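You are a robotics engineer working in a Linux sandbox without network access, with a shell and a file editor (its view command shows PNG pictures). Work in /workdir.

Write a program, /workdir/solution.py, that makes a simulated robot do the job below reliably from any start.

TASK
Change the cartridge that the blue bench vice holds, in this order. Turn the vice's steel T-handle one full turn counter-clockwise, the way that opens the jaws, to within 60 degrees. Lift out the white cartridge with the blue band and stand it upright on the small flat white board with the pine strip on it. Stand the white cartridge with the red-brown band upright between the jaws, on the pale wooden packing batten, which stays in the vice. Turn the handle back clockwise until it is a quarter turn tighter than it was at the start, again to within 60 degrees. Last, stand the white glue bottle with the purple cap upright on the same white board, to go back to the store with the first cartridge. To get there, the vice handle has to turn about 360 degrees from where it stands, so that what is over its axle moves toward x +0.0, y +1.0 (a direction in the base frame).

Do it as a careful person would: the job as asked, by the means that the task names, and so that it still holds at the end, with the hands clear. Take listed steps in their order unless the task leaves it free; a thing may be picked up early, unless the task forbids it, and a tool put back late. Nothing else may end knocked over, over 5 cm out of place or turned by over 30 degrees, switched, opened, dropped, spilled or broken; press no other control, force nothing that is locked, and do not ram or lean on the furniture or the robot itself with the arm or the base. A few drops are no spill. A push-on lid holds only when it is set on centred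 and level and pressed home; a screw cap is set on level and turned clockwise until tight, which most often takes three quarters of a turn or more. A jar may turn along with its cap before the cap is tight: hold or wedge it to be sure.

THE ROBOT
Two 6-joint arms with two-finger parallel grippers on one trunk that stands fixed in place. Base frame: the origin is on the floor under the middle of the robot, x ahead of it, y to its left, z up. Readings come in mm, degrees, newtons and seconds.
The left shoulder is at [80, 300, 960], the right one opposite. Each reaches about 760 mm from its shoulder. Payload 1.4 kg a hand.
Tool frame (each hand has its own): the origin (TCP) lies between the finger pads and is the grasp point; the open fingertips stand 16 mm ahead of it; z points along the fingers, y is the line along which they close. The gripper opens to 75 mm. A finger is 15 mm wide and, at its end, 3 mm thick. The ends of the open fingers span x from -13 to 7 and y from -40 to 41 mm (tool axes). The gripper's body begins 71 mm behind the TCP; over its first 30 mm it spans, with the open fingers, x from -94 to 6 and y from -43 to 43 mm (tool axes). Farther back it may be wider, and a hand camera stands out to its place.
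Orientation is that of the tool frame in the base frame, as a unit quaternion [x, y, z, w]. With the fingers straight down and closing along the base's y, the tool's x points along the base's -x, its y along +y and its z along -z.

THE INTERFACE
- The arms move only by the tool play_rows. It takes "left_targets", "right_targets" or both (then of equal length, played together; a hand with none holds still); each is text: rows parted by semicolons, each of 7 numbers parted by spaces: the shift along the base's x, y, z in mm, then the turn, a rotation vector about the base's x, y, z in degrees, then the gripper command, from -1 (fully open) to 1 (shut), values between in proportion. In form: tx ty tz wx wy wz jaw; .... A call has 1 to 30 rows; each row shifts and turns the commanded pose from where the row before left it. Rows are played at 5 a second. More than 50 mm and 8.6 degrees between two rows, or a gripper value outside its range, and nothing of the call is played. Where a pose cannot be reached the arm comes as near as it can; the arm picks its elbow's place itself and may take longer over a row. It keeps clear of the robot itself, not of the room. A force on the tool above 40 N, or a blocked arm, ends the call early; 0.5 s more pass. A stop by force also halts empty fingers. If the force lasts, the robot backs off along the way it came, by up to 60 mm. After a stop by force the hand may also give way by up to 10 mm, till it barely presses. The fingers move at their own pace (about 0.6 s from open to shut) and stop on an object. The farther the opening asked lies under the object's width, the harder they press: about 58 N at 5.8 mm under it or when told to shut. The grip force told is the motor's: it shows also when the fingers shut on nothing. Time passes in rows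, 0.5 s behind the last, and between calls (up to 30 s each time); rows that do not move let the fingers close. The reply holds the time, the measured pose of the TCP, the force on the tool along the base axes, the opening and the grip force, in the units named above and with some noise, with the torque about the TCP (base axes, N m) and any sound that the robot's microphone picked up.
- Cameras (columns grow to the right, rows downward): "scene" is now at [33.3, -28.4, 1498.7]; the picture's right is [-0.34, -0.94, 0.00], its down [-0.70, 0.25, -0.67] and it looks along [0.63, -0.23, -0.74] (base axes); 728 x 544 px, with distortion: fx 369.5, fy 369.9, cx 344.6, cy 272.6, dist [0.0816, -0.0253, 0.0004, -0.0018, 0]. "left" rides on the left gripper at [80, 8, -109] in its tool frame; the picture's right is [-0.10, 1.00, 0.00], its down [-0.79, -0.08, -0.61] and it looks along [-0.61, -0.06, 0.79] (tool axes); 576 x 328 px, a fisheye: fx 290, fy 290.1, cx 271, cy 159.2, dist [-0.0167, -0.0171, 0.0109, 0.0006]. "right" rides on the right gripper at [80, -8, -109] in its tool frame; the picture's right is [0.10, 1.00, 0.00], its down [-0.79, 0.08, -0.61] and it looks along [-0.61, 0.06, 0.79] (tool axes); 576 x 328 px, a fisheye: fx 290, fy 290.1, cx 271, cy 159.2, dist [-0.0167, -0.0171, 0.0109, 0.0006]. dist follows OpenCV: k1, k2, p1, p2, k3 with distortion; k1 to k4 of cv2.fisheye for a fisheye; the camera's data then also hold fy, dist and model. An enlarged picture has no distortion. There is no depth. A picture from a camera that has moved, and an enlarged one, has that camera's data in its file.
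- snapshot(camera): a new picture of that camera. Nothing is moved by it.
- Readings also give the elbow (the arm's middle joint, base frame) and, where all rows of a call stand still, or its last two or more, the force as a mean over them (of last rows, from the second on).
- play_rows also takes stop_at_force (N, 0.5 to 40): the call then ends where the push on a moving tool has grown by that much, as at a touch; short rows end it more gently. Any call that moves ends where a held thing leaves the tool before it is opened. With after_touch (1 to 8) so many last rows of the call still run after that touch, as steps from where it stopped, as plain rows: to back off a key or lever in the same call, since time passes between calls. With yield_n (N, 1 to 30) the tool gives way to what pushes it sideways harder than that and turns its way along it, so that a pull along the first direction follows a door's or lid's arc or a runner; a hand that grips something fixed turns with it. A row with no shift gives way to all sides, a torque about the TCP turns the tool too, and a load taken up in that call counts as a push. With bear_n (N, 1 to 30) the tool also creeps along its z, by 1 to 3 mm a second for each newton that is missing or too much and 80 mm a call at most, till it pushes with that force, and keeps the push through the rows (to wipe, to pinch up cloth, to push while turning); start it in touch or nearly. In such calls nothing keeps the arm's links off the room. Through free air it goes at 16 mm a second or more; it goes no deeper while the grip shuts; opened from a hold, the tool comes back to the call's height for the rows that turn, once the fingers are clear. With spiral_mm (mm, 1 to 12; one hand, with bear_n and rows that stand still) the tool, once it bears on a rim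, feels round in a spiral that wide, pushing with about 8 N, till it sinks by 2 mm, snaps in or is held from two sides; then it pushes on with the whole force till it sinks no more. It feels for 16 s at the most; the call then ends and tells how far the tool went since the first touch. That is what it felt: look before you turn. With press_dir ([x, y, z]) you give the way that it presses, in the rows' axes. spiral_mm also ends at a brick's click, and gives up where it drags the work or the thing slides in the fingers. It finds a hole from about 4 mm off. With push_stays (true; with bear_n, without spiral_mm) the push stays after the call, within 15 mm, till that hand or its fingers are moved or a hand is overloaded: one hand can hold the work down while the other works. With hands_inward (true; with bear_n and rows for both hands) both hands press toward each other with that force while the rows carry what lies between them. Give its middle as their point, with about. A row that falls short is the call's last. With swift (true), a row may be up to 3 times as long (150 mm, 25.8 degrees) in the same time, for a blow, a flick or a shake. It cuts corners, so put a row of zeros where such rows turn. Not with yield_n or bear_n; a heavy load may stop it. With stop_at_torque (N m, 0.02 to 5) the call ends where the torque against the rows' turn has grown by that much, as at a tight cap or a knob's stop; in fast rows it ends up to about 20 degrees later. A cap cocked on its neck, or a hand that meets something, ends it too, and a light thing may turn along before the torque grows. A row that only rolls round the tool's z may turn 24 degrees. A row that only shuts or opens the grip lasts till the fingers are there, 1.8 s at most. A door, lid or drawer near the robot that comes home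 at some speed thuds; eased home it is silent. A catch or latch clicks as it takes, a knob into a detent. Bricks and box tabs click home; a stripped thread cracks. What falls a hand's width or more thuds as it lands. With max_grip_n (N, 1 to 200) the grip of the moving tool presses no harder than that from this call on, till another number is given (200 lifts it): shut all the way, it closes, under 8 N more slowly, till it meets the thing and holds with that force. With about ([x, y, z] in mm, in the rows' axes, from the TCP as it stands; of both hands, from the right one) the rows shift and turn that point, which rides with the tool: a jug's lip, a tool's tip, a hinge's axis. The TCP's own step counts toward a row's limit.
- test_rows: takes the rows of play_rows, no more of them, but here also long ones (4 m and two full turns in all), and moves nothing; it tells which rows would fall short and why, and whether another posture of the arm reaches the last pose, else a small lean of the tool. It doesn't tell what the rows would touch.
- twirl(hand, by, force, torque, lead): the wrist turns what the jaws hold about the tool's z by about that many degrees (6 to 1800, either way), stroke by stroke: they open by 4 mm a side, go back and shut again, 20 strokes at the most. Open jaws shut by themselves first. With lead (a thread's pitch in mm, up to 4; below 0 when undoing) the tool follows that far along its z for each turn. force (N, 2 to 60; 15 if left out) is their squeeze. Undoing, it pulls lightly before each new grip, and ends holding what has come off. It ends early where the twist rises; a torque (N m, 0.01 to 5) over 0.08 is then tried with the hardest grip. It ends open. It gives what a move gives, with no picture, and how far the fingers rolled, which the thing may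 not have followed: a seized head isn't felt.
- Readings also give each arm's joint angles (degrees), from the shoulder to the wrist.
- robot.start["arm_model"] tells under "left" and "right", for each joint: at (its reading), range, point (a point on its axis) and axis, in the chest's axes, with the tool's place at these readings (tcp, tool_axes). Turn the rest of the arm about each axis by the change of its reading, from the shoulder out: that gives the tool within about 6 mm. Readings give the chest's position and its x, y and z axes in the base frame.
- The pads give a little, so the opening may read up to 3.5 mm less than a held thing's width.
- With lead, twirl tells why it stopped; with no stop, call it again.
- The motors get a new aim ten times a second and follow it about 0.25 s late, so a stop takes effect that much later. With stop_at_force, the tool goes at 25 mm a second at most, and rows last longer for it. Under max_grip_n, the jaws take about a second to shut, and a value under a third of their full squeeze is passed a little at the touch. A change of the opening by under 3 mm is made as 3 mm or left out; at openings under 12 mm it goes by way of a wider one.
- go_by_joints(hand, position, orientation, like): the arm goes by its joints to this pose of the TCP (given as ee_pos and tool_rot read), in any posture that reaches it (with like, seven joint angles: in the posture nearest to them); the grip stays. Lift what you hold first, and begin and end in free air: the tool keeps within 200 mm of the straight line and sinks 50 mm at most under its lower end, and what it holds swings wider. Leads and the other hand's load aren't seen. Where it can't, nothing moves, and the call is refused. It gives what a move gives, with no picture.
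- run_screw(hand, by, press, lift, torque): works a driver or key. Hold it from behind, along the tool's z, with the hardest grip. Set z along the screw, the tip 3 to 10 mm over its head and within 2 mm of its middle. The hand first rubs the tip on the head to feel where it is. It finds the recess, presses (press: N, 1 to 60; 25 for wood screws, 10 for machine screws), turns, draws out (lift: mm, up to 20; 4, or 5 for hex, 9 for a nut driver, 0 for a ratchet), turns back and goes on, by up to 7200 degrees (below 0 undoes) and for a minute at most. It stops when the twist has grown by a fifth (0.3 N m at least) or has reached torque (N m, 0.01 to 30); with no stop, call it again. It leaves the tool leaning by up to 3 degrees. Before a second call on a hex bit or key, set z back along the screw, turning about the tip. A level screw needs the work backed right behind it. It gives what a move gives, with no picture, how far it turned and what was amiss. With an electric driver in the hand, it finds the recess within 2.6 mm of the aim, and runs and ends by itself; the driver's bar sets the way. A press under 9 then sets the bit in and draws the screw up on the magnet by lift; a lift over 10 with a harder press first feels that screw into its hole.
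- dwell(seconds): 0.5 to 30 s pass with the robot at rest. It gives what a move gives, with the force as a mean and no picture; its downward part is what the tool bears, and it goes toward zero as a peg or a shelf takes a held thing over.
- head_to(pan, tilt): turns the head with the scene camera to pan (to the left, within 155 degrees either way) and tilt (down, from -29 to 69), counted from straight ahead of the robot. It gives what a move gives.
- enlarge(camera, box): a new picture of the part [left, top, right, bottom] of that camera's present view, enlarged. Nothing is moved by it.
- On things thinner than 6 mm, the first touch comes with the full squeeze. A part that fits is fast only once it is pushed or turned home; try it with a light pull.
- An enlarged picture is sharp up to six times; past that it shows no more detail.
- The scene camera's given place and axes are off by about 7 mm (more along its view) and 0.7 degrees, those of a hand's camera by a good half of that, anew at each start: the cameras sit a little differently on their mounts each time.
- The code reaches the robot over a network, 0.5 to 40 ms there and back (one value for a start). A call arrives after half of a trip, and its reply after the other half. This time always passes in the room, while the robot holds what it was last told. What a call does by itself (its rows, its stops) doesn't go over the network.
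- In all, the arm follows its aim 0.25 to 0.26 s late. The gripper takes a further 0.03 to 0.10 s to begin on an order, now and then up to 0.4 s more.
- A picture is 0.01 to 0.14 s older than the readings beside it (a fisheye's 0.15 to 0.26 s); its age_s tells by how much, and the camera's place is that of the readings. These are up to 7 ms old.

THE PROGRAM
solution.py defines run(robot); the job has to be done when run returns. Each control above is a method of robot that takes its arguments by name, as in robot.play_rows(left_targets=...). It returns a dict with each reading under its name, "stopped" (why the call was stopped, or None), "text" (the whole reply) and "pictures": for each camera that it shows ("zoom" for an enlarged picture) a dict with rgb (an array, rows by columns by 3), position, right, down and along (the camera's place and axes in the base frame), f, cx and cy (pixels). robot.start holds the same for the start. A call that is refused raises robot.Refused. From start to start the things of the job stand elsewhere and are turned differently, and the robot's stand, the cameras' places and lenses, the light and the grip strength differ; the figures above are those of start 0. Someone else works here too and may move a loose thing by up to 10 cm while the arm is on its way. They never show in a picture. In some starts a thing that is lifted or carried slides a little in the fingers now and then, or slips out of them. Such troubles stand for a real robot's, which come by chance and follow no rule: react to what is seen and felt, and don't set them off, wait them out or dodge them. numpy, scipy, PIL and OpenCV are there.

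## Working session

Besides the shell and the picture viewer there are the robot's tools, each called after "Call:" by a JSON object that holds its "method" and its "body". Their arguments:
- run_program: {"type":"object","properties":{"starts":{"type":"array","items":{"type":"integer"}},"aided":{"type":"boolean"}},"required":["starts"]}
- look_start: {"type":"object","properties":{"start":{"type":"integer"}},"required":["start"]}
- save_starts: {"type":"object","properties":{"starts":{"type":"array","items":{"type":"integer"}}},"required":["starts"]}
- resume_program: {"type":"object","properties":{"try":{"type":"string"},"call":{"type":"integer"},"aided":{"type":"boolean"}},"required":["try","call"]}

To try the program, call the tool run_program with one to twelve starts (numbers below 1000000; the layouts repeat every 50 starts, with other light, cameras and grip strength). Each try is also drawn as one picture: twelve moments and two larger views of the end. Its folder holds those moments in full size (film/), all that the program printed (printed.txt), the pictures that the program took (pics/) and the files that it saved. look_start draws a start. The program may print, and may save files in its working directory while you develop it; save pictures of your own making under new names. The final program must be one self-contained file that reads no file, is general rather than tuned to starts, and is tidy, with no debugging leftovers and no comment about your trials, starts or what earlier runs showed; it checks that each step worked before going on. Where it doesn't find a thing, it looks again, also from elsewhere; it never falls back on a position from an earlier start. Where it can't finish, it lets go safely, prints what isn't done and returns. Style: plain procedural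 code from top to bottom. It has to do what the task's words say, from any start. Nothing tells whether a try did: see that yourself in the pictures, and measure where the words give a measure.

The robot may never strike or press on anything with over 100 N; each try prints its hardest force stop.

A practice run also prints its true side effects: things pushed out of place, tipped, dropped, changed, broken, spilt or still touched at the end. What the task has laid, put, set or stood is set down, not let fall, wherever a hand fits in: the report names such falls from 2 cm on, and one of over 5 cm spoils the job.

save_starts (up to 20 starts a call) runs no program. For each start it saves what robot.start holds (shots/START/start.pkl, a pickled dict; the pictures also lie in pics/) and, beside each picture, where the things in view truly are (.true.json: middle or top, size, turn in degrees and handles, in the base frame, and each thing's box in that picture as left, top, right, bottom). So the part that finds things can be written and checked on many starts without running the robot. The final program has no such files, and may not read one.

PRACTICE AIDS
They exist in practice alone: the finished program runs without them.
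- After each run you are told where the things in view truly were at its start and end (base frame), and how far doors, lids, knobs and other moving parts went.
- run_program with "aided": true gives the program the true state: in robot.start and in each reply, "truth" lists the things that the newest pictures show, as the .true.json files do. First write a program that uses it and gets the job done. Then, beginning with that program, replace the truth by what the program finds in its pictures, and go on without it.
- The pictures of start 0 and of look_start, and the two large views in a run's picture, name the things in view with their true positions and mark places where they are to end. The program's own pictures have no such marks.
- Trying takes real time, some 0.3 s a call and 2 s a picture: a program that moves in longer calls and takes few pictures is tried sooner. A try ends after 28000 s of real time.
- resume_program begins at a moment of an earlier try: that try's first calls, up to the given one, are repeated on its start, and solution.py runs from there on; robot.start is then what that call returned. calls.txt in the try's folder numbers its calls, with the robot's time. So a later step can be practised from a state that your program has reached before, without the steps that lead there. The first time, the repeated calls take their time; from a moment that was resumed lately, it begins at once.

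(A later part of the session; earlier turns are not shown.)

```bash
cd /workdir; cat parts/40_world.py parts/50_grip.py
```

```text
# ---------------------------------------------------------------- the things of the job
# The vice's frame lies on the floor under the middle of the slot: x along the screw toward the bench, y along the jaws.
# The board's frame lies on the floor under its middle: x across the strip, away from the vice, y along the strip.

BENCH_TOP, BOARD_TOP, BATTEN_TOP = 860.0, 877.0, 823.0
HUB = np.array([-186.0, 0.0, 777.0])
KNOB_RADIUS, SCREW_LEAD = 82.0, 4.0
# For each loose thing: its height and radius, how high it is gripped, its least and greatest width there, where that
# lies in the tool frame, the pitches at which the hand can take it, its weight (N) and how high that acts.
CARTRIDGE = dict(height=235.0, radius=24.0, grip=172.0, widths=(45.0, 48.0), pinch=np.array([-6.0, 0.0, -12.0]),
                 pitches=(0.0, 8.0, 16.0, 24.0, 32.0, 40.0), weight=4.0, middle=110.0)
BOTTLE = dict(height=175.0, radius=33.0, grip=76.0, widths=(41.0, 68.0), pinch=np.array([-6.0, 0.0, 0.0]),
              pitches=(16.0, 22.0, 28.0, 34.0), weight=3.3, middle=60.0)
LOOSE = {"blue": CARTRIDGE, "red": CARTRIDGE, "bottle": BOTTLE}
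TITLE = {"blue": "blue-band cartridge", "red": "red-band cartridge", "bottle": "glue bottle"}
HEAD = np.array([30.0, 0.0, 1495.0])
# All round the robot's stand, up to the top of the tallest thing: an arm keeps out of it unless it knows what is there.
WORK_SPACE = [("box", np.array([x, y, 560.0]), np.eye(3), np.array([1000.0, 1000.0, 560.0]))
              for x, y in ((1250.0, 0.0), (0.0, 1490.0), (0.0, -1490.0))]


def block(frame, low, high):
    low, high = np.array(low, float), np.array(high, float)
    return ("box", frame[0] + frame[1] @ ((low + high) / 2), frame[1], (high - low) / 2)


def lies_within(frame, point, half_sizes):
    return bool(np.all(np.abs((point - frame[0]) @ frame[1])[:2] < half_sizes))


def level_under(job, point):
    if lies_within(job["vice"], point, (30, 130)):
        return BATTEN_TOP
    return BOARD_TOP if lies_within(job["board"], point, (100, 150)) else BENCH_TOP


def knob_at(frame, angle):
    """A knob of the T-handle; the angle counts from the top, the way that opens the jaws."""
    return frame[0] + (HUB + turn(0, -np.asarray(angle, float)) @ (KNOB_RADIUS * UP)) @ frame[1].T


def thing_rods(name, foot):
    radius, height = LOOSE[name]["radius"], LOOSE[name]["height"]
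    if name == "bottle":
        return [("rod", foot + 15 * UP, foot + 95 * UP, radius), ("rod", foot, foot + (height - 8) * UP, 13.0)]
    return [("rod", foot + 12 * UP, foot + (height - 26) * UP, radius)]


def obstacles(job, hand, without=(), offset=np.zeros(3)):
    """All that a hand has to keep off; the offset is how far things seem shifted by its readings."""
    vice, board = [(origin + offset, rot) for origin, rot in (job["vice"], job["board"])]
    found = [block((offset, np.eye(3)), *STAND),
             block(vice, (38, -380, 0), (2000, 700, BENCH_TOP)),
             block(vice, (-118, -90, 750), (-54, 90, 806)),
             block(vice, (-58, -90, 760), (38, 90, BENCH_TOP)),
             block(vice, (-27, -130, 760), (38, 130, BATTEN_TOP)),
             block(board, (-100, -150, 0), (100, 150, BOARD_TOP)),
             block(board, (-22, -110, 0), (22, 110, BOARD_TOP + 18)),
             block(board, (-100, -360, 0), (300, -150, 970)),
             block(board, (120, -500, 0), (1500, 500, 1060))]
    if "handle" not in without:
        found.append(("rod", knob_at(vice, job["handle"]), knob_at(vice, job["handle"] + 180), 14.0))
        found.append(("rod", vice[0] + vice[1] @ HUB, vice[0] + HUB[2] * UP, 14.0))
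    for name, foot in job["foot"].items():
        if name not in without:
            found += thing_rods(name, foot + offset)
    centres = arm_balls(OTHER[hand], job["parked"][OTHER[hand]], FULL_OPENING)[0]
    return found + [("rod", centres[0, a], centres[0, b], 55.0) for a, b in ((0, 2), (3, 7), (7, 12))]


def work_spots(job):
    """Points that the head camera should see: on the vice and the bench by it or, till that is found, all round the middle."""
    if "vice" in job:
        (origin, rot), places = job["vice"], [(x, y, 0) for x in (60, 150, 240) for y in range(0, 501, 50)]
        feet = origin + np.array(places + [(0, y, 0) for y in (-60, 0, 60)]) @ rot.T
        handle = knob_at(job["vice"], np.arange(0, 360, 45))
    else:
        feet = np.array([turn(2, pan) @ job["middle"] * [reach, reach, 0] for pan in range(-30, 31, 5) for reach in (1, 1.3)])
        handle = np.zeros((0, 3))
    return np.vstack([feet + BENCH_TOP * UP, feet + 1040 * UP, handle])


def parking_pose(hand, spots, aside):
    """The joint vector in which an arm waits high up and hides fewest spots from the head.

    Aside, it is one that rather shows those which that pose still hides."""
    poses = np.array([[SIDE[hand] * yaw, *bends, 0, 0] for yaw in (108, 138, 78, 48, 18)
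                      for bends in ((10, 52, 58), (30, 35, 42), (41, 28, 15))], float)
    poses = poses[clearance(hand, poses, WORK_SPACE, FULL_OPENING) > 10]
    hidden = np.array([clearance(hand, poses, [("rod", HEAD, spot, 0.0)], FULL_OPENING) < 0 for spot in spots])
    weights = 1 + 30 * aside * hidden[:, hidden.sum(0).argmin()]
    return poses[np.argmin(weights @ hidden)]


def clear_view(job, aside=False):
    """Takes both arms out of the head camera's way, high over whatever is on the bench."""
    for hand in SIDE:
        job["parked"][hand] = parking_pose(hand, work_spots(job), aside)
        if np.abs(joints(job, hand) - job["parked"][hand]).max() > 8:
            travel(job, hand, job["parked"][hand], WORK_SPACE)


def park(job, hand):
    travel(job, hand, job["parked"][hand], obstacles(job, hand, offset=job["offset"][hand]))
    job["offset"][hand] = np.zeros(3)


# ---------------------------------------------------------------- choosing grips
# A hold is the foot of a thing in the tool frame and the orientation of the tool that, at yaw 0, keeps the thing upright.

BACK_OFF = 85.0
# A spot is a side of the board's strip (0 for the vice's slot) and a distance along it.
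BOARD_SPOTS = [(-1, along) for along in (-105, -55, 0, 25, 55, 105, 120)] + [(1, along) for along in (-105, 0, 105)]
SLOT_SPOTS, RELAY_SPOTS = [(0, 12), (0, -12)], [(0, 62), (0, -62)]
GOALS = {"blue": BOARD_SPOTS, "red": SLOT_SPOTS, "bottle": BOARD_SPOTS}


def planned_hold(name, pitch):
    rot = aim(0.0, pitch)
    return LOOSE[name]["pinch"] - LOOSE[name]["grip"] * rot.T @ UP, rot


def holding_pose(hold, foot, yaw):
    """Tool pose that has a held thing stand upright at a place; foot and yaw may be stacks."""
    rot = turn(2, yaw) @ hold[1]
    return foot - rot @ hold[0], rot


def way_out(yaw, slope):
    """The step by which the open fingers leave a thing."""
    return -BACK_OFF * aim(yaw, slope)[..., 2]


def best_stance(hand, hold, feet, blockers, wanted_yaw, askew_cost):
    """(merit, yaw, slope of the way out) for a hand that comes to a thing at feet[0] and moves it through the other feet.

    It costs merit to point across the wanted yaw, or to carry with the arm almost stretched."""
    direct, pitch = heading(feet[0] - arm_base(hand)), round(np.degrees(np.arcsin(-hold[1][2, 2])))
    yaws = direct + np.arange(-75.0, 76.0, 7.5)
    held = np.array([solve_joints(hand, *holding_pose(hold, foot, yaws)) for foot in feet])
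    best, in_reach = (-np.inf, direct, pitch), joint_room(held).min(0) > 0
    if not in_reach.any():
        return best
    yaws, held = yaws[in_reach], held[:, in_reach]
    room = clearance(hand, held.reshape(-1, 6), blockers, 60.0).reshape(len(feet), -1).min(0)
    merit = np.minimum(room, 4 * joint_room(held).min(0))
    cost = askew_cost * np.minimum(np.abs(wrap(yaws - wanted_yaw, 180)) / 45, 1) ** 2 + 0.06 * np.abs(yaws - direct)
    cost += np.interp(held[..., 2].min(0), (20, 48, 55, 62), (80, 32, 6, 0))
    tcp, rot = holding_pose(hold, feet[0], yaws)
    for slope in {0, pitch, pitch + 25}:
        out = np.array([solve_joints(hand, tcp + share * way_out(yaws, slope), rot) for share in (0, 0.33, 0.67, 1)])
        room = clearance(hand, out.reshape(-1, 6), blockers, FULL_OPENING).reshape(4, -1).min(0)
        total = np.minimum(np.minimum(merit, room), 4 * joint_room(out).min(0))
        total = np.where(total > 4, np.minimum(total, 35 + 0.1 * total) - cost - 0.08 * abs(slope - pitch), -np.inf)
        best = max(best, (total.max(), yaws[total.argmax()], slope))
    return best


def goal_feet(job, name, spot):
    """The way of a thing's foot from where it is to stand out into the free air.

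    The slot is left by its nearer end, the board on a slant toward the robot, which spares the arm some reach."""
    side, along = spot
    if side == 0:
        frame, slide, end = job["vice"], BATTEN_TOP + 17, np.sign(along)
        way = [(-1, along, BATTEN_TOP), (-2, along, slide), (-2, 80 * end, slide), (-2, 108 * end, slide),
               (-4, 128 * end, slide), (-4, 128 * end, BENCH_TOP + 40)]
    else:
        frame, across = job["board"], side * (66 if name == "bottle" else 62)
        way = [(across, along, BOARD_TOP), (across - 14 * (side < 0), along, BOARD_TOP + 45)]
    return frame[0] + np.array(way) @ frame[1].T


def lift_feet(foot):
    return np.array([foot, [*foot[:2], max(foot[2] + 30, BENCH_TOP + 35)]])


def put_stance(job, hand, name, hold, feet, offset=np.zeros(3)):
    """The best stance in which to set a thing down, its merit capped by the room between it and the other things."""
    others = [rod for other, foot in job["foot"].items() if other != name for rod in thing_rods(other, foot)]
    free = min([distance_to(rod, feet + 50 * UP).min() - LOOSE[name]["radius"] for rod in others] + [99])
    if free < 10:
        return -np.inf, 0.0, 0.0
    merit, yaw, slope = best_stance(hand, hold, feet + offset, obstacles(job, hand, (name,), offset),
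                                    heading(job["board"][1][:, 1]), 5.0 * (name == "bottle"))
    return min(merit, 0.8 * free), yaw, slope


def grip_options(job, name):
    """Ways to move a thing on from where it stands, the best first.

    The blue cartridge may first go toward an end of the slot, where the other hand reaches it."""
    options, relay = [], name == "blue" and lies_within(job["vice"], job["foot"][name], (30, 35))
    for hand in SIDE:
        blockers = obstacles(job, hand, (name,))
        for pitch in LOOSE[name]["pitches"]:
            hold = planned_hold(name, pitch)
            take = best_stance(hand, hold, lift_feet(job["foot"][name]), blockers,
                               job["bottle yaw"], 18.0 * (name == "bottle"))
            for spot in GOALS[name] + RELAY_SPOTS * relay if np.isfinite(take[0]) else ():
                put = put_stance(job, hand, name, hold, goal_feet(job, name, spot))[0]
                merit = min(take[0], put, 150 - abs(spot[1])) + 0.1 * (take[0] + put) - 0.1 * abs(pitch - 20)
                merit -= 12 * (spot[0] > 0) + 24 * (spot in RELAY_SPOTS)
                if np.isfinite(merit):
                    options.append(dict(merit=merit, hand=hand, pitch=pitch, yaw=take[1], slope=take[2], spot=spot))
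    return sorted(options, key=lambda option: -option["merit"])


def later_merit(job, blue_foot):
    """How well the red cartridge and then the bottle can be moved with the blue cartridge standing at a place."""
    later, total = {**job, "foot": {**job["foot"], "blue": blue_foot}}, 0.0
    for name in ("red", "bottle"):
        total += best_option(later, name)[0] if name in job["foot"] else 0.0
        later["foot"]["red"] = goal_feet(job, "red", SLOT_SPOTS[0])[0]
    return total


def best_option(job, name, failed=()):
    """(merit, option) of the best way to move a thing on, if possible unlike those that failed; there may be no option.

    A spot for the blue cartridge costs what it takes from the later steps."""
    options, best, tried = grip_options(job, name), (-np.inf, None), set()
    unhindered = later_merit(job, -1000 * UP) if name == "blue" else 0.0
    for option in [option for option in options if (option["hand"], option["pitch"]) not in failed] or options:
        merit, spot, foot = option["merit"], option["spot"], goal_feet(job, name, option["spot"])[0]
        if spot in tried or merit <= best[0]:
            continue
        tried.add(spot)
        if spot in RELAY_SPOTS:
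            merit = min(merit, best_option({**job, "foot": {**job["foot"], name: foot}}, name)[0] - 5)
        elif name == "blue":
            merit -= unhindered - later_merit(job, foot)
        best = max(best, (merit, option), key=lambda pair: pair[0])
    return max(best[0], -60.0), best[1]


def carry_route(hand, name, hold, start, goal, blockers):
    """Legs of joint vectors that carry an upright thing; start and goal are (x, y, z of its foot, yaw)."""
    size = LOOSE[name]
    load = [(*(hold[0] + z * hold[1].T @ UP), size["radius"] + 2)
            for z in np.arange(size["radius"] - 3, size["height"] - 15, 30.0)]

    def to_joints(states):
        return solve_joints(hand, *holding_pose(hold, states[:, :3], states[:, 3]))

    def room(states):
        q = to_joints(states)
        return np.minimum(clearance(hand, q, blockers, size["widths"][1], load), 8 * joint_room(q))

    step = np.array([10.0, 10.0, 7.0, 3.0])
    rng = np.random.default_rng(2)
    goal = np.append(goal[:3], start[3] + wrap(goal[3] - start[3]))
    for margin, spread in ((28.0, 1.0), (18.0, 1.6), (10.0, 2.4)):
        samples = start + rng.uniform(-0.1, 1.1, (400, 1)) * (goal - start)
        samples += rng.normal(size=(400, 4)) * rng.uniform(0.2, spread, (400, 1)) * [90, 90, 0, 20]
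        samples[:, 2] = BENCH_TOP + 45 + rng.exponential(30 * spread ** 2, 400)
        corners = find_route(start, goal, samples, step, room, margin)
        if corners is not None:
            return [to_joints(blend(a, b, step)) for a, b in zip(corners, corners[1:])]
    return None
```

```bash
cd /workdir; cat parts/60_fit.py parts/62_models.py
```

```text
# ---------------------------------------------------------------- fitting outlines to pictures
# A model is a list of convex solids, each (corners, colour). Its outline is moved till it lies on edges of the
# picture that have the expected change of colour. A solid whose colour is None only hides what lies behind it.

WHITE, STEEL, BLACK, PINE, GREY = (200, 200, 200), (130, 128, 125), (30, 30, 32), (190, 150, 95), (130, 125, 118)
VICE_BLUE, BAND_BLUE, BAND_RED, PURPLE = (60, 74, 100), (30, 105, 165), (160, 62, 32), (95, 50, 140)


def project(picture, points):
    (x, y, z), k = np.moveaxis((points - picture["position"]) @ picture["axes"], -1, 0), picture["dist"]
    if picture.get("model") == "fisheye":
        off_axis = np.sqrt(x * x + y * y + 1e-9)
        angle = np.arctan2(off_axis, z)
        t2 = angle * angle
        scale = angle * (1 + t2 * (k[0] + t2 * (k[1] + t2 * (k[2] + t2 * k[3])))) / off_axis
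        a, b = x * scale, y * scale
    else:
        a, b = x / np.maximum(z, 1), y / np.maximum(z, 1)
        r2 = np.minimum(a * a + b * b, 2.5)
        scale = 1 + r2 * (k[0] + r2 * (k[1] + r2 * k[4])) + 2 * k[2] * b + 2 * k[3] * a
        a, b = a * scale + k[3] * r2, b * scale + k[2] * r2
    return np.stack([picture["f"] * a + picture["cx"], picture.get("fy", picture["f"]) * b + picture["cy"]], -1)


def on_level(picture, pixel, height):
    """The point at a height that a picture shows at a pixel."""
    lens = np.array([[picture["f"], 0, picture["cx"]], [0, picture.get("fy", picture["f"]), picture["cy"]], [0, 0, 1.0]])
    undistort = cv2.fisheye.undistortPoints if picture.get("model") == "fisheye" else cv2.undistortPoints
    ray = picture["axes"] @ np.append(undistort(np.array([[pixel]], float), lens, picture["dist"]), 1)
    return picture["position"] + ray * (height - picture["position"][2]) / min(ray[2], -0.01)


def tones(rgb):
    """Brightness, blue against red and green against both, on scales that a colour cast only shifts."""
    r, g, b = np.moveaxis(np.log(np.asarray(rgb, np.float32) + 14), -1, 0)
    return np.stack([0.2 * (r + g + b), b - r, 1.5 * g - 0.75 * (r + b)], -1)


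def slab(low, high, bevel=0.0):
    signs = np.indices((2, 2, 2)).reshape(3, -1).T * 2 - 1
    middle, half = np.add(high, low) / 2, np.subtract(high, low) / 2
    return np.vstack([middle + signs * (half - cut) for cut in (bevel * (1 - np.eye(3)) if bevel else [0.0])])


def lathe(*profile):
    """Corners of a round solid about the z axis from pairs of height and radius."""
    around = turn(2, np.arange(0.0, 360.0, 22.5))[:, :, 0]
    return np.vstack([radius * around + height * UP for height, radius in profile])


def hiding(model):
    return [(corners, None) for corners, _ in model]


def placed(model, origin, rot=np.eye(3)):
    return [(origin + corners @ rot.T, colour) for corners, colour in model]


def first_hit(eye, points, solids):
    """Number of the solid that the ray from the eye through each point meets first, or -1."""
    rays, depths = unit(points - eye), np.full((len(solids) + 1, len(points)), 1e5)
    for number, (corners, _) in enumerate(solids):
        look = unit(corners.mean(0) - eye)
        near = rays @ look > (unit(corners - eye) @ look).min()
        if near.any():
            planes = ConvexHull(corners).equations
            slope = planes[:, :3] @ rays[near].T + 1e-9
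            depth = -(planes[:, :3] @ eye + planes[:, 3])[:, None] / slope
            enters, leaves = np.where(slope < 0, depth, 0).max(0), np.where(slope > 0, depth, np.inf).min(0)
            depths[number + 1, near] = np.where(enters < leaves, enters, 1e5)
    return depths.argmin(0) - 1


def outline(picture, model, scenery, count):
    """Points on the model's visible outline, as weights of its corners, with their normals in the picture and
    the change of tones to be expected there (zero where any change will do)."""
    eye, corners = picture["position"], np.vstack([solid[0] for solid in model])
    pieces, first = [], 0
    for number, (own, colour) in enumerate(model):
        look = unit(own.mean(0) - eye)
        across = unit(np.cross(look, [0.3, 0.5, 0.8]))
        flat = (own - eye) @ np.array([across, np.cross(look, across)]).T / np.maximum((own - eye) @ look, 5)[:, None]
        rim = first + cv2.convexHull(np.float32(1000 * flat), returnPoints=False).ravel()
        pieces += [(a, b, number) for a, b in zip(rim, np.roll(rim, -1)) if colour]
        first += len(own)
    a, b, owner = np.array(pieces).T
    ends = np.cumsum(np.linalg.norm(np.cross(unit(corners[a] - eye), unit(corners[b] - eye)), axis=1))
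    at = np.interp((np.arange(4 * count) + 0.5) / (4 * count) * ends[-1], np.append(0, ends), np.arange(len(ends) + 1))
    a, b, owner, share = a[at.astype(int)], b[at.astype(int)], owner[at.astype(int)], (at % 1)[:, None]
    points = (1 - share) * corners[a] + share * corners[b]
    outward = unit(np.cross(corners[b] - corners[a], points - eye))
    pixels, solids = project(picture, points), model + scenery
    inside, outside = first_hit(eye, points - 0.7 * outward, solids), first_hit(eye, points + 1.5 * outward, solids)
    colours = [colour for _, colour in solids] + [GREY]
    known, shades = np.array([colour is not None for colour in colours]), tones([colour or GREY for colour in colours])
    expected = shades[inside] - shades[outside]
    seen = (inside == owner) & known[outside] & (expected.any(1) | (outside >= len(model)))
    seen &= np.all((pixels > 3) & (pixels < np.array(picture["rgb"].shape[1::-1]) - 4), 1)
    keep = np.flatnonzero(seen)[np.linspace(0, seen.sum() - 1, min(seen.sum(), count)).astype(int)]
    index = np.arange(len(corners))
    weights = (1 - share[keep]) * (index == a[keep, None]) + share[keep] * (index == b[keep, None])
    normals = unit(project(picture, points + outward) - pixels)
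    expected = unit(expected) * (np.linalg.norm(expected, axis=1, keepdims=True) > 0.2)
    return weights, normals[keep], expected[keep]


def edge_match(image, blur, pixels, normals, expected):
    """How well the image of tones fits the outline at pixels (point, place, 2), from about -1 to 1."""
    nx, ny = np.float32(normals.T[..., None])
    signed = strength = texture = 0
    for tone, wanted in zip(cv2.split(cv2.GaussianBlur(image, (0, 0), blur)), np.float32(expected.T[..., None])):
        gx, gy = (cv2.remap(cv2.Sobel(tone, cv2.CV_32F, *order, scale=blur / 8), np.float32(pixels), None, cv2.INTER_LINEAR)
                  for order in ((1, 0), (0, 1)))
        across = gx * nx + gy * ny
        signed, strength, texture = signed - across * wanted, strength + across ** 2, texture + (gy * nx - gx * ny) ** 2
    unsigned = np.sqrt(strength) * np.float32(np.where(expected.any(1), 0.25, 1))[:, None]
    match = np.maximum(signed, unsigned) - 0.7 * np.sqrt(texture)
    return match / (np.abs(match) + 0.035)


def fit(picture, build, start, spread, scenery=(), blurs=(5.0, 2.5, 1.2)):
    """The parameters near start for which the model build(parameters) matches best, and how well (0 to 1).

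    The scenery is solids that stay where they are."""
    rng, image = np.random.default_rng(3), tones(picture["rgb"])
    start, spread = np.array(start, float), np.array(spread, float)
    herd, best, quality = rng.normal(size=(4000, len(start))), np.zeros(len(start)), 0.0
    for blur in blurs:
        weights, normals, expected = outline(picture, build(start + best * spread), list(scenery), int(300 / blur ** 0.5))
        if len(weights) < 20:
            return start, 0.0
        pixels = np.array([project(picture, weights @ np.vstack([solid[0] for solid in build(start + step * spread)]))
                           for step in best + np.vstack([0 * best, 0.05 * np.eye(len(best))])])
        cell, centre = 0.5 * blur, best
        motion = np.float32((pixels[1:] - pixels[0]) / 0.05 / cell).reshape(len(best), -1)
        reach = int(np.clip(np.percentile(np.abs((herd[:300] - centre) @ motion), 98) + 4, 8, 30))
        window = cell * (np.indices((2 * reach + 1,) * 2).reshape(2, -1).T - reach)
        table = edge_match(image, blur, pixels[0][:, None] + window, normals, expected)
        for _ in range(7):
            cells = np.clip(np.float32(herd - centre) @ motion + reach + 0.5, 0, 2 * reach).astype(np.int32)
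            places = cells[:, ::2] * (2 * reach + 1) + cells[:, 1::2]
            match = table.take(places + len(window) * np.arange(len(table))).mean(1)
            order = np.argsort(0.003 * np.sum(herd ** 2, 1) - match)
            elite, quality = herd[order[:60]], match[order[0]]
            best, (one, two, three) = elite[0], elite[rng.integers(len(elite), size=(3, 1200))]
            herd = np.vstack([elite, one + rng.uniform(0.1, 0.8, (len(one), 1)) * (two - three)
                              + rng.normal(size=one.shape) * 0.2 * (elite.std(0) + 0.03 * blur)])
    return start + best * spread, float(quality)


# ---------------------------------------------------------------- what the things look like

def vice_model(angle):
    """The vice in its own frame, with the handle at an angle; the last four solids are the handle's bar and knobs."""
    along_screw, along_bar = turn(1, 90.0).T, turn(0, -angle).T
    bar, knob = lathe((13, 5.5), (77.5, 5.5)), lathe((77.5, 5.5), (80.5, 10.5), (85, 10.5), (90.5, 5))
    handle = [(lathe((-12.5, 15), (12.5, 15)) @ along_screw, STEEL), (lathe((12.5, 7), (132.5, 7)) @ along_screw, BLACK)]
    handle += [((corners * [1, 1, side]) @ along_bar, STEEL) for side in (1, -1) for corners in (bar, knob)]
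    jaw = [(slab((-53.5, -89.5, 760), (-32.5, 89.5, 860), 3), VICE_BLUE), (slab((-32.5, -90, 793), (-23, 90, 860)), PINE)]
    jaw += [(lathe((-104, 7.5), (-53.5, 7.5)) @ along_screw + [0, 65.5 * side, 785.5], STEEL) for side in (1, -1)]
    fixed = [(slab((24.5, -89.5, 790), (38.5, 89.5, 860)), VICE_BLUE), (slab((-22, -130, 793), (23, 130, BATTEN_TOP)), PINE),
             (slab((-115.5, -84.5, 755.5), (-97.5, 84.5, 805.5), 3), VICE_BLUE)]
    return fixed + placed(jaw + placed(handle, HUB), np.array([-SCREW_LEAD * angle / 360, 0, 0]))


def board_model():
    return [(slab((-100, -150, BENCH_TOP), (100, 150, BOARD_TOP)), WHITE),
            (slab((-22, -110, BOARD_TOP), (22, 110, BOARD_TOP + 18)), PINE)]


def thing_model(name):
    """A loose thing with its foot at the origin; the bottle's long side lies along x."""
    if name == "bottle":
        ring = lathe((0, 1))
        body = [np.sign(ring) * np.abs(ring) ** 0.6 * [a, b, 0] + z * UP
                for z, a, b in ((0, 30.5, 19), (4.5, 32.5, 20.5), (95, 32.5, 20.5), (108, 25, 16.5))]
        return [(np.vstack(body + [lathe((131, 12))]), WHITE), (lathe((131.5, 14.5), (147, 14.5)), PURPLE),
                (lathe((147, 7.5), (175, 3)), PURPLE)]
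    band = BAND_BLUE if name == "blue" else BAND_RED
    return [(lathe((0, 24.3), (146.5, 24.3)), WHITE), (lathe((146.5, 24.3), (204.2, 24.3)), band),
            (lathe((204.2, 24.3), (215, 24.3), (221.2, 8)), WHITE), (lathe((221.2, 7.8), (235, 7.8)), WHITE)]


def finger_model(width):
    """The fingers in the tool frame."""
    tip, middle = slab((-8, 0.3, 16), (5, 2.2, 16)), slab((-28, 0.3, -15), (6, 8.6, -15))
    root = slab((-63, 0.3, -52), (6.5, 24.5, -52))
    return [((np.vstack(sections) + [0, width / 2, 0]) * [1, side, 1], BLACK)
            for side in (1, -1) for sections in ((tip, middle), (middle, root))]


def palm_model(front):
    return [(slab((-94, -80, -100), (14, 80, front)), None)]


def arm_model(hand, q):
    """The arm up to the gripper's body, as solids that hide things."""
    centres, radii, links = arm_balls(hand, q, 0.0)
    groups = [links == 0, links == 1, links == 2]
    groups += [np.isin(np.arange(len(links)), [k for k, ball in enumerate(ARM_BALLS) if ball[0] == 3 and side * ball[1] > 0])
               for side in (1, -1)]
    ball = slab((-1, -1, -1), (1, 1, 1), 0.6)
    return [((centres[0, group, None] + radii[group, None, None] * ball).reshape(-1, 3), None) for group in groups]
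```

```bash
cd /workdir; cat parts/64_look.py
```

```text
# ---------------------------------------------------------------- looking
# Places are kept as the scene camera sees them. A hand's camera tells how its own readings differ from that:
# an error is the shift (mm) and the turn (degrees) by which things seem displaced to the hand.

GOOD_FIT, FAIR_FIT, POOR_FIT = 0.42, 0.34, 0.2
CLOSE_BLURS, HAND_BLURS = (8.0, 4.0, 2.0, 1.2), (6.0, 3.0, 1.5, 1.0)
# The band or cap that marks each thing: its colour in a picture and its height over the foot.
MARKS = {"blue": ((26, 52, 76), 175.0), "red": ((86, 35, 17), 175.0), "bottle": ((60, 37, 69), 145.0)}
STRIPE_HEIGHT = 79.0


def picture_in(reply, camera, shift):
    picture = dict(reply["pictures"][camera])
    picture["axes"] = np.array([picture["right"], picture["down"], picture["along"]]).T
    picture["position"] = picture["position"] + shift
    picture["dist"] = np.array(picture.get("dist", np.zeros(5)))
    return picture


def face(job, point):
    ray = point - HEAD
    act(job, "head_to", pan=float(heading(ray)), tilt=float(min(np.degrees(np.arctan2(-ray[2], np.hypot(*ray[:2]))), 68)))


def overviews(job):
    """Wide pictures of the work place: first straight at it, then from farther round to either side."""
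    for pan in (0.0, 35.0, -35.0):
        face(job, turn(2, pan) @ job["middle"])
        yield picture_in(act(job, "snapshot", camera="scene"), "scene", job["mount"]["scene"])


def view_from(job, hand, lookout):
    """A picture from a hand held high; its place is set right by the board, if that is known and shows in it."""
    job["jaw"][hand] = FULL_OPENING
    travel(job, hand, lookout, WORK_SPACE)
    picture, tcp = hand_picture(job, hand), pose(job, hand)[0]
    seen = "board" in job and see_by_hand(job, hand, "board", lambda _: placed(board_model(), *job["board"]), np.zeros(6), 1.0)
    if seen:
        back = spin(-seen[0][3:])
        picture.update(position=back @ (picture["position"] - tcp) + tcp - seen[0][:3], axes=back @ picture["axes"])
    travel(job, hand, job["parked"][hand], WORK_SPACE)
    return picture


def views_by_hand(job):
    """Pictures of the work place from each hand in turn: first straight at it, then from farther round to either side."""
    for pan in (0.0, 35.0, -35.0):
        for hand in SIDE:
            lookout = np.array([heading(job["middle"] - arm_base(hand)) + pan, -22.0, 76.0, 85.0, 0.0, 0.0])
            if joint_room(lookout) > 0 and clearance(hand, lookout, WORK_SPACE, FULL_OPENING)[0] > 15:
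                yield view_from(job, hand, lookout)


def hand_picture(job, hand):
    return picture_in(act(job, "snapshot", camera=hand), hand, pose(job, hand)[1] @ job["mount"][hand])


def close_up(job, point, half_width):
    face(job, point)
    lens = job["robot"].start["pictures"]["scene"]
    half = min(half_width / np.linalg.norm(point - HEAD) * lens["f"], 300) * np.array([1, 0.75])
    box = [int(x) for side in (-1, 1) for x in (lens["cx"], lens["cy"]) + side * half]
    return picture_in(act(job, "enlarge", camera="scene", box=box), "zoom", job["mount"]["scene"])


def known_things(job, without):
    solids = [(slab(*STAND), BLACK)]
    if "vice" in job:
        solids += placed([(slab((45, -350, 800), (700, 700, 825)), PINE)], *job["vice"])
        solids += [] if without == "vice" else placed(vice_model(job["handle"]), *job["vice"])
    if "board" in job and without != "board":
        solids += placed(board_model(), *job["board"])
    for name, foot in job["foot"].items():
        solids += [] if name == without else placed(thing_model(name), foot, turn(2, job["bottle yaw"]))
    return solids


def own_hand(job, hand):
    return placed(hiding(finger_model(opening(job, hand))) + palm_model(-62), *pose(job, hand))


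def scenery(job, without):
    """What the scene camera sees around a thing."""
    return known_things(job, without) + [solid for hand in SIDE for solid in arm_model(hand, joints(job, hand))]


def best_fit(picture, build, seeds, spread, around, blurs):
    return max((fit(picture, build, seed, spread, around, blurs) for seed in seeds), key=lambda result: result[1])


def frame_at(p):
    return np.array([p[0], p[1], 0.0]), turn(2, p[2])


def has_colour(rgb, colour, strength):
    """Which pixels have a colour's hue, with at least a share of its strength."""
    wanted = tones(colour)[1:]
    along, across = np.moveaxis(tones(rgb)[..., 1:] @ unit(np.array([wanted, wanted[::-1] * [1, -1]])).T, -1, 0)
    return (along > strength * np.linalg.norm(wanted)) & (np.abs(across) < 0.21)


def shows_mark(picture, name, model, around):
    """Whether the picture has a thing's band or cap where the fitted model shows it."""
    corners = model[1][0]
    points = np.vstack([corners.mean(0) + share * (corners - corners.mean(0)) for share in (0.3, 0.5, 0.7)])
    columns, rows = np.round(project(picture, points)).astype(int).T
    seen = (first_hit(picture["position"], points, model + around) == 1) & (columns >= 0) & (rows >= 0)
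    seen &= (rows < picture["rgb"].shape[0]) & (columns < picture["rgb"].shape[1])
    return seen.sum() > 5 and has_colour(picture["rgb"][rows[seen], columns[seen]], MARKS[name][0], 0.45).mean() > 0.4


def likely_feet(job, picture, name):
    """Places within reach where patches of a thing's colour would have it stand, the largest patch first."""
    colour, height = MARKS[name]
    patches = cv2.morphologyEx(np.uint8(has_colour(cv2.GaussianBlur(picture["rgb"], (3, 3), 0.6), colour, 0.7)),
                               cv2.MORPH_CLOSE, np.ones((3, 3)))
    _, _, stats, centres = cv2.connectedComponentsWithStats(patches)
    feet = []
    for area, centre in sorted(zip(stats[1:, cv2.CC_STAT_AREA], centres[1:]), key=lambda patch: -patch[0])[:30]:
        batten, board, bench = (on_level(picture, centre, level + height) - height * UP
                                for level in (BATTEN_TOP, BOARD_TOP, BENCH_TOP))
        if "vice" not in job or lies_within(job["vice"], batten, (30, 130)):
            foot = batten
        else:
            foot = board if "board" in job and lies_within(job["board"], board, (100, 150)) else bench
        if area >= 8 and 300 < np.hypot(*foot[:2]) < 1000 and all(np.linalg.norm(foot - f) > 30 for f in feet):
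            feet.append(foot)
    return feet[:5]


def stands_at(job, name, foot, picture=None):
    """Looks for a thing near a place, in the given picture or a new close one, and notes where it stands if it is there."""
    picture, around = picture or close_up(job, foot + 110 * UP, 190), scenery(job, name)

    def build(p):
        return placed(thing_model(name), foot + [p[0], p[1], 0], turn(2, p[2]))

    seeds = [(0, 0, yaw) for yaw in ((0, 45, 90, 135) if name == "bottle" else (0,))]
    p, quality = best_fit(picture, build, seeds, (10, 10, 15), around, CLOSE_BLURS)
    note('stands', name, foot, p, quality, shows_mark(picture, name, build(p), around)) #DEBUG
    if quality < FAIR_FIT or not shows_mark(picture, name, build(p), around):
        return False
    job["foot"][name] = foot + [p[0], p[1], 0]
    if name == "bottle":
        job["bottle yaw"] = p[2]
    return True


def search_by_head(job, name, aside):
    clear_view(job, aside)
    found = any(stands_at(job, name, foot) for picture in overviews(job) for foot in likely_feet(job, picture, name))
    clear_view(job)
    return found


def see_thing(job, name):
    """Finds a standing thing and tells whether it did.

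    It looks where the thing was last, then anywhere, then with the arms swung aside, then with the hands' cameras."""
    last = job["foot"].pop(name, None)
    if last is not None and stands_at(job, name, last) or search_by_head(job, name, False) or search_by_head(job, name, True):
        return True
    return any(stands_at(job, name, foot) or "board" in job and stands_at(job, name, foot, picture)
               for picture in views_by_hand(job) for foot in likely_feet(job, picture, name))


def find_vice(job):
    """Finds the vice round the cartridge that it holds, and the scene camera's true height by it."""
    if not see_thing(job, "blue"):
        raise Trouble("the vice with the blue-band cartridge isn't in sight")
    foot = job["foot"]["blue"]
    picture, around = close_up(job, foot - 70 * unit(foot * [1, 1, 0]), 280), hiding(scenery(job, "vice"))

    def build(p):
        return placed(vice_model(0.0)[:-4], p[:3], turn(2, p[3]))

    seeds = [(foot[0], foot[1], 0, heading(foot) + yaw) for yaw in range(-80, 81, 20)]
    p = best_fit(picture, build, seeds, (16, 16, 7, 8), around, CLOSE_BLURS[:3])[0]
    p, quality = fit(picture, build, p, (6, 6, 7, 2), around, CLOSE_BLURS)
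    note('vice', p, quality) #DEBUG
    if quality < GOOD_FIT:
        raise Trouble("the vice can't be made out")
    job["mount"]["scene"] = job["mount"]["scene"] - p[2] * UP
    job["vice"], job["handle"] = frame_at(p[[0, 1, 3]]), 0.0
    job["middle"] = job["vice"][0] + job["vice"][1] @ [100, 200, 900]
    clear_view(job)


def shows_handle(job, picture, near, doubt):
    """Notes the handle's angle if a picture shows it; of its two like ends, the one nearer to the given angle counts."""
    (origin, rot), around = job["vice"], known_things(job, "vice")
    body = placed(vice_model(near)[:-4], origin, rot)
    shift = fit(picture, lambda p: placed(body, p), (0, 0, 0), [doubt] * 3, around, CLOSE_BLURS[1:])[0]
    seeds = [(*shift, near + angle) for angle in range(-90, 90, 15)]
    p, quality = best_fit(picture, lambda p: placed(vice_model(p[3])[-4:], origin + p[:3], rot), seeds,
                          [doubt / 2] * 3 + [6], around + placed(body, shift), (2.5, 1.2))
    note('handle', near, p, quality) #DEBUG
    if quality > FAIR_FIT:
        job["handle"] = near + wrap(p[3] - near, 180)
    return quality > FAIR_FIT


def see_handle(job):
    """Reads how far the handle is turned: roughly by the travel of the jaw since the first look, then finely by its bar."""
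    (origin, rot), near = job["vice"], job["handle"]
    picture = close_up(job, origin + rot @ [-110, 0, 790], 200)
    p, quality = fit(picture, lambda p: placed(vice_model(p[3])[:-4], origin + p[:3], rot), (0, 0, 0, near), (3, 3, 3, 250),
                     known_things(job, "vice"), (*CLOSE_BLURS[1:], 0.8))
    if quality > FAIR_FIT:
        by_jaw = p[3] - job.setdefault("jaw bias", p[3] - near)
        note('jaw', near, by_jaw, quality) #DEBUG
        near = by_jaw + np.clip(near - by_jaw, -30, 30)
    seen = shows_handle(job, picture, near, 3.0) or any(shows_handle(job, view, near, 10.0) for view in views_by_hand(job))
    if not seen and ("handle at first" not in job or abs(near - job["handle"]) > 60):
        raise Trouble("the vice's handle isn't in sight")
    job.setdefault("handle at first", job["handle"])


def board_lies_at(job, guess):
    picture = close_up(job, np.array([guess[0], guess[1], BOARD_TOP]), 260)
    p, quality = fit(picture, lambda p: placed(board_model(), *frame_at(p)), guess, (10, 10, 3),
                     scenery(job, "board"), CLOSE_BLURS)
    note('board', guess, p, quality) #DEBUG
    if quality >= GOOD_FIT:
        facing = heading(job["vice"][1][:, 0])
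        job["board"] = frame_at((p[0], p[1], facing + wrap(p[2] - facing, 180)))
    return quality >= GOOD_FIT


def see_board(job):
    """Finds the board, first where it was last, then anywhere on the bench near the vice; tells whether it did."""
    if "board" in job and board_lies_at(job, (*job["board"][0][:2], heading(job["board"][1][:, 0]))):
        return True
    origin, rot = job["vice"]
    for picture in overviews(job):
        for yaws in ((0,), (-35, 35, 90)):
            seeds = [(*(origin + rot @ [190, along, 0])[:2], heading(rot[:, 0]) + yaw)
                     for along in range(-80, 400, 100) for yaw in yaws]
            guess = best_fit(picture, lambda p: placed(board_model(), *frame_at(p)), seeds, (40, 40, 10),
                             scenery(job, "board"), (4.0, 2.0, 1.0))[0]
            if board_lies_at(job, guess):
                return True
    return False


def board_has_moved(job):
    """Looks at the board past the arm; tells whether it now lies elsewhere."""
    before = job["board"]
    see_board(job)
    moved = np.abs(before[0] - job["board"][0] + 100 * (before[1] - job["board"][1]).T).max() > 10
    if not moved:
        job["board"] = before
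    return moved


def survey(job):
    if not see_board(job):
        raise Trouble("the white board isn't in sight")
    for name in LOOSE:
        see_thing(job, name)


def see_mount(job, hand):
    """How far the hand's camera sits from its given place, in the tool frame, by where it shows the fingers."""
    picture, (tcp, rot) = picture_in(job["reading"], hand, np.zeros(3)), pose(job, hand)
    fingers = finger_model(opening(job, hand))
    p, quality = fit(picture, lambda p: placed(fingers, tcp + rot @ p, rot), (0, 0, 0), (3, 3, 3),
                     placed(palm_model(-47), tcp, rot), (4.0, 2.0, 1.0))
    return -p if quality > FAIR_FIT else np.zeros(3)


def see_by_hand(job, hand, name, build, error, doubt):
    """Fits the model build(angle) for a small angle along with the hand's error, as far from the given one as doubt allows.

    Returns the error and the angle, or None where the picture doesn't show the thing.
    A white thing's outline may be faint against the room behind it, so its coloured mark decides."""
    picture, tcp = hand_picture(job, hand), pose(job, hand)[0]

    def displaced(model, p):
        return placed(placed(model, p[:3] - tcp), tcp, spin(p[3:6]))

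    def whole(p):
        return displaced(build(p[6]), p)

    around = own_hand(job, hand) + displaced(known_things(job, name), error)
    p, quality = fit(picture, whole, (*error, 0), (*doubt * np.repeat([11, 3], 3), 5), around, HAND_BLURS)
    note('hand', hand, name, p, quality, name in MARKS and shows_mark(picture, name, whole(p), around)) #DEBUG
    seen = quality > POOR_FIT and shows_mark(picture, name, whole(p), around) if name in MARKS else quality > FAIR_FIT
    return (p[:6], p[6]) if seen else None


def see_slide(job, hand, name, hold, pitch):
    """The hold of a cartridge, set right by how far the hand's camera shows it slid in the fingers."""
    picture, (tcp, rot) = hand_picture(job, hand), pose(job, hand)
    upright, grip = rot @ aim(0.0, pitch).T, CARTRIDGE["grip"]
    hanging = placed(thing_model(name), -grip * UP)

    def build(p):
        return placed(placed(hanging, p[:3], spin([p[3], p[4], 0])), tcp + rot @ CARTRIDGE["pinch"], upright)

    seeds = [(ahead, 0, up, 0, 0) for ahead, up in ((0, 0), (-14, -7), (14, -7), (0, -22))]
    p, quality = best_fit(picture, build, seeds, (6, 1.5, 7, 1.5, 2), own_hand(job, hand), HAND_BLURS)
    note('slide', name, p, quality) #DEBUG
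    if quality < GOOD_FIT:
        return hold
    return CARTRIDGE["pinch"] + hold[1].T @ (p[:3] * [1, 0, 1] - grip * UP), hold[1]


def see_sag(job, hand, hold, pitch):
    """The hold of the bottle, set right by how far the hand's camera shows its label's purple stripe sunk in the fingers."""
    picture, (tcp, rot) = hand_picture(job, hand), pose(job, hand)
    across, sunk = np.meshgrid(np.linspace(-0.55, 0.55, 50) * opening(job, hand), np.arange(-15.0, 45.0))
    points = np.stack([np.full_like(sunk, -15), across, STRIPE_HEIGHT - BOTTLE["grip"] - sunk], -1)
    pixels = project(picture, tcp + (BOTTLE["pinch"] + points @ aim(0.0, pitch)) @ rot.T)
    colours = cv2.remap(cv2.GaussianBlur(picture["rgb"], (0, 0), 1), np.float32(pixels), None, cv2.INTER_LINEAR)
    stripe = sunk[has_colour(colours, MARKS["bottle"][0], 0.6)]
    note('sag', len(stripe), np.median(stripe) if len(stripe) else 0) #DEBUG
    if len(stripe) < 10 or np.median(stripe) < 11:
        return hold
    return BOTTLE["pinch"] - (BOTTLE["grip"] + np.median(stripe)) * hold[1].T @ UP, hold[1]


def see_held(job, hand, name, foot, yaw):
    """Notes how far a hand's readings put a held thing's foot from where the scene camera shows it.

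    Returns the line of sight, along which that stays in doubt, as a step of 1 mm up; None if the thing isn't seen."""
    offset, across = job["offset"][hand], opening(job, hand) > 58
    picture = close_up(job, foot - offset + 40 * UP, 200)
    around = known_things(job, name) + placed(arm_model(hand, joints(job, hand)) + own_hand(job, hand), -offset)
    model = placed(thing_model(name), np.zeros(3), turn(2, yaw + 90 * across))
    likely, spread = (*offset, 0, 0), (8, 8, 6, 2, 2)
    p, quality = fit(picture, lambda p: placed(model, foot - p[:3], spin([p[3], p[4], 0])), likely, spread,
                     around, CLOSE_BLURS)
    note('held', hand, name, offset, p, quality) #DEBUG
    if quality < GOOD_FIT or np.linalg.norm((p - likely) / spread) > 4.2:
        return None
    job["offset"][hand], sight = p[:3], picture["position"] - foot
    return sight / sight[2]
```

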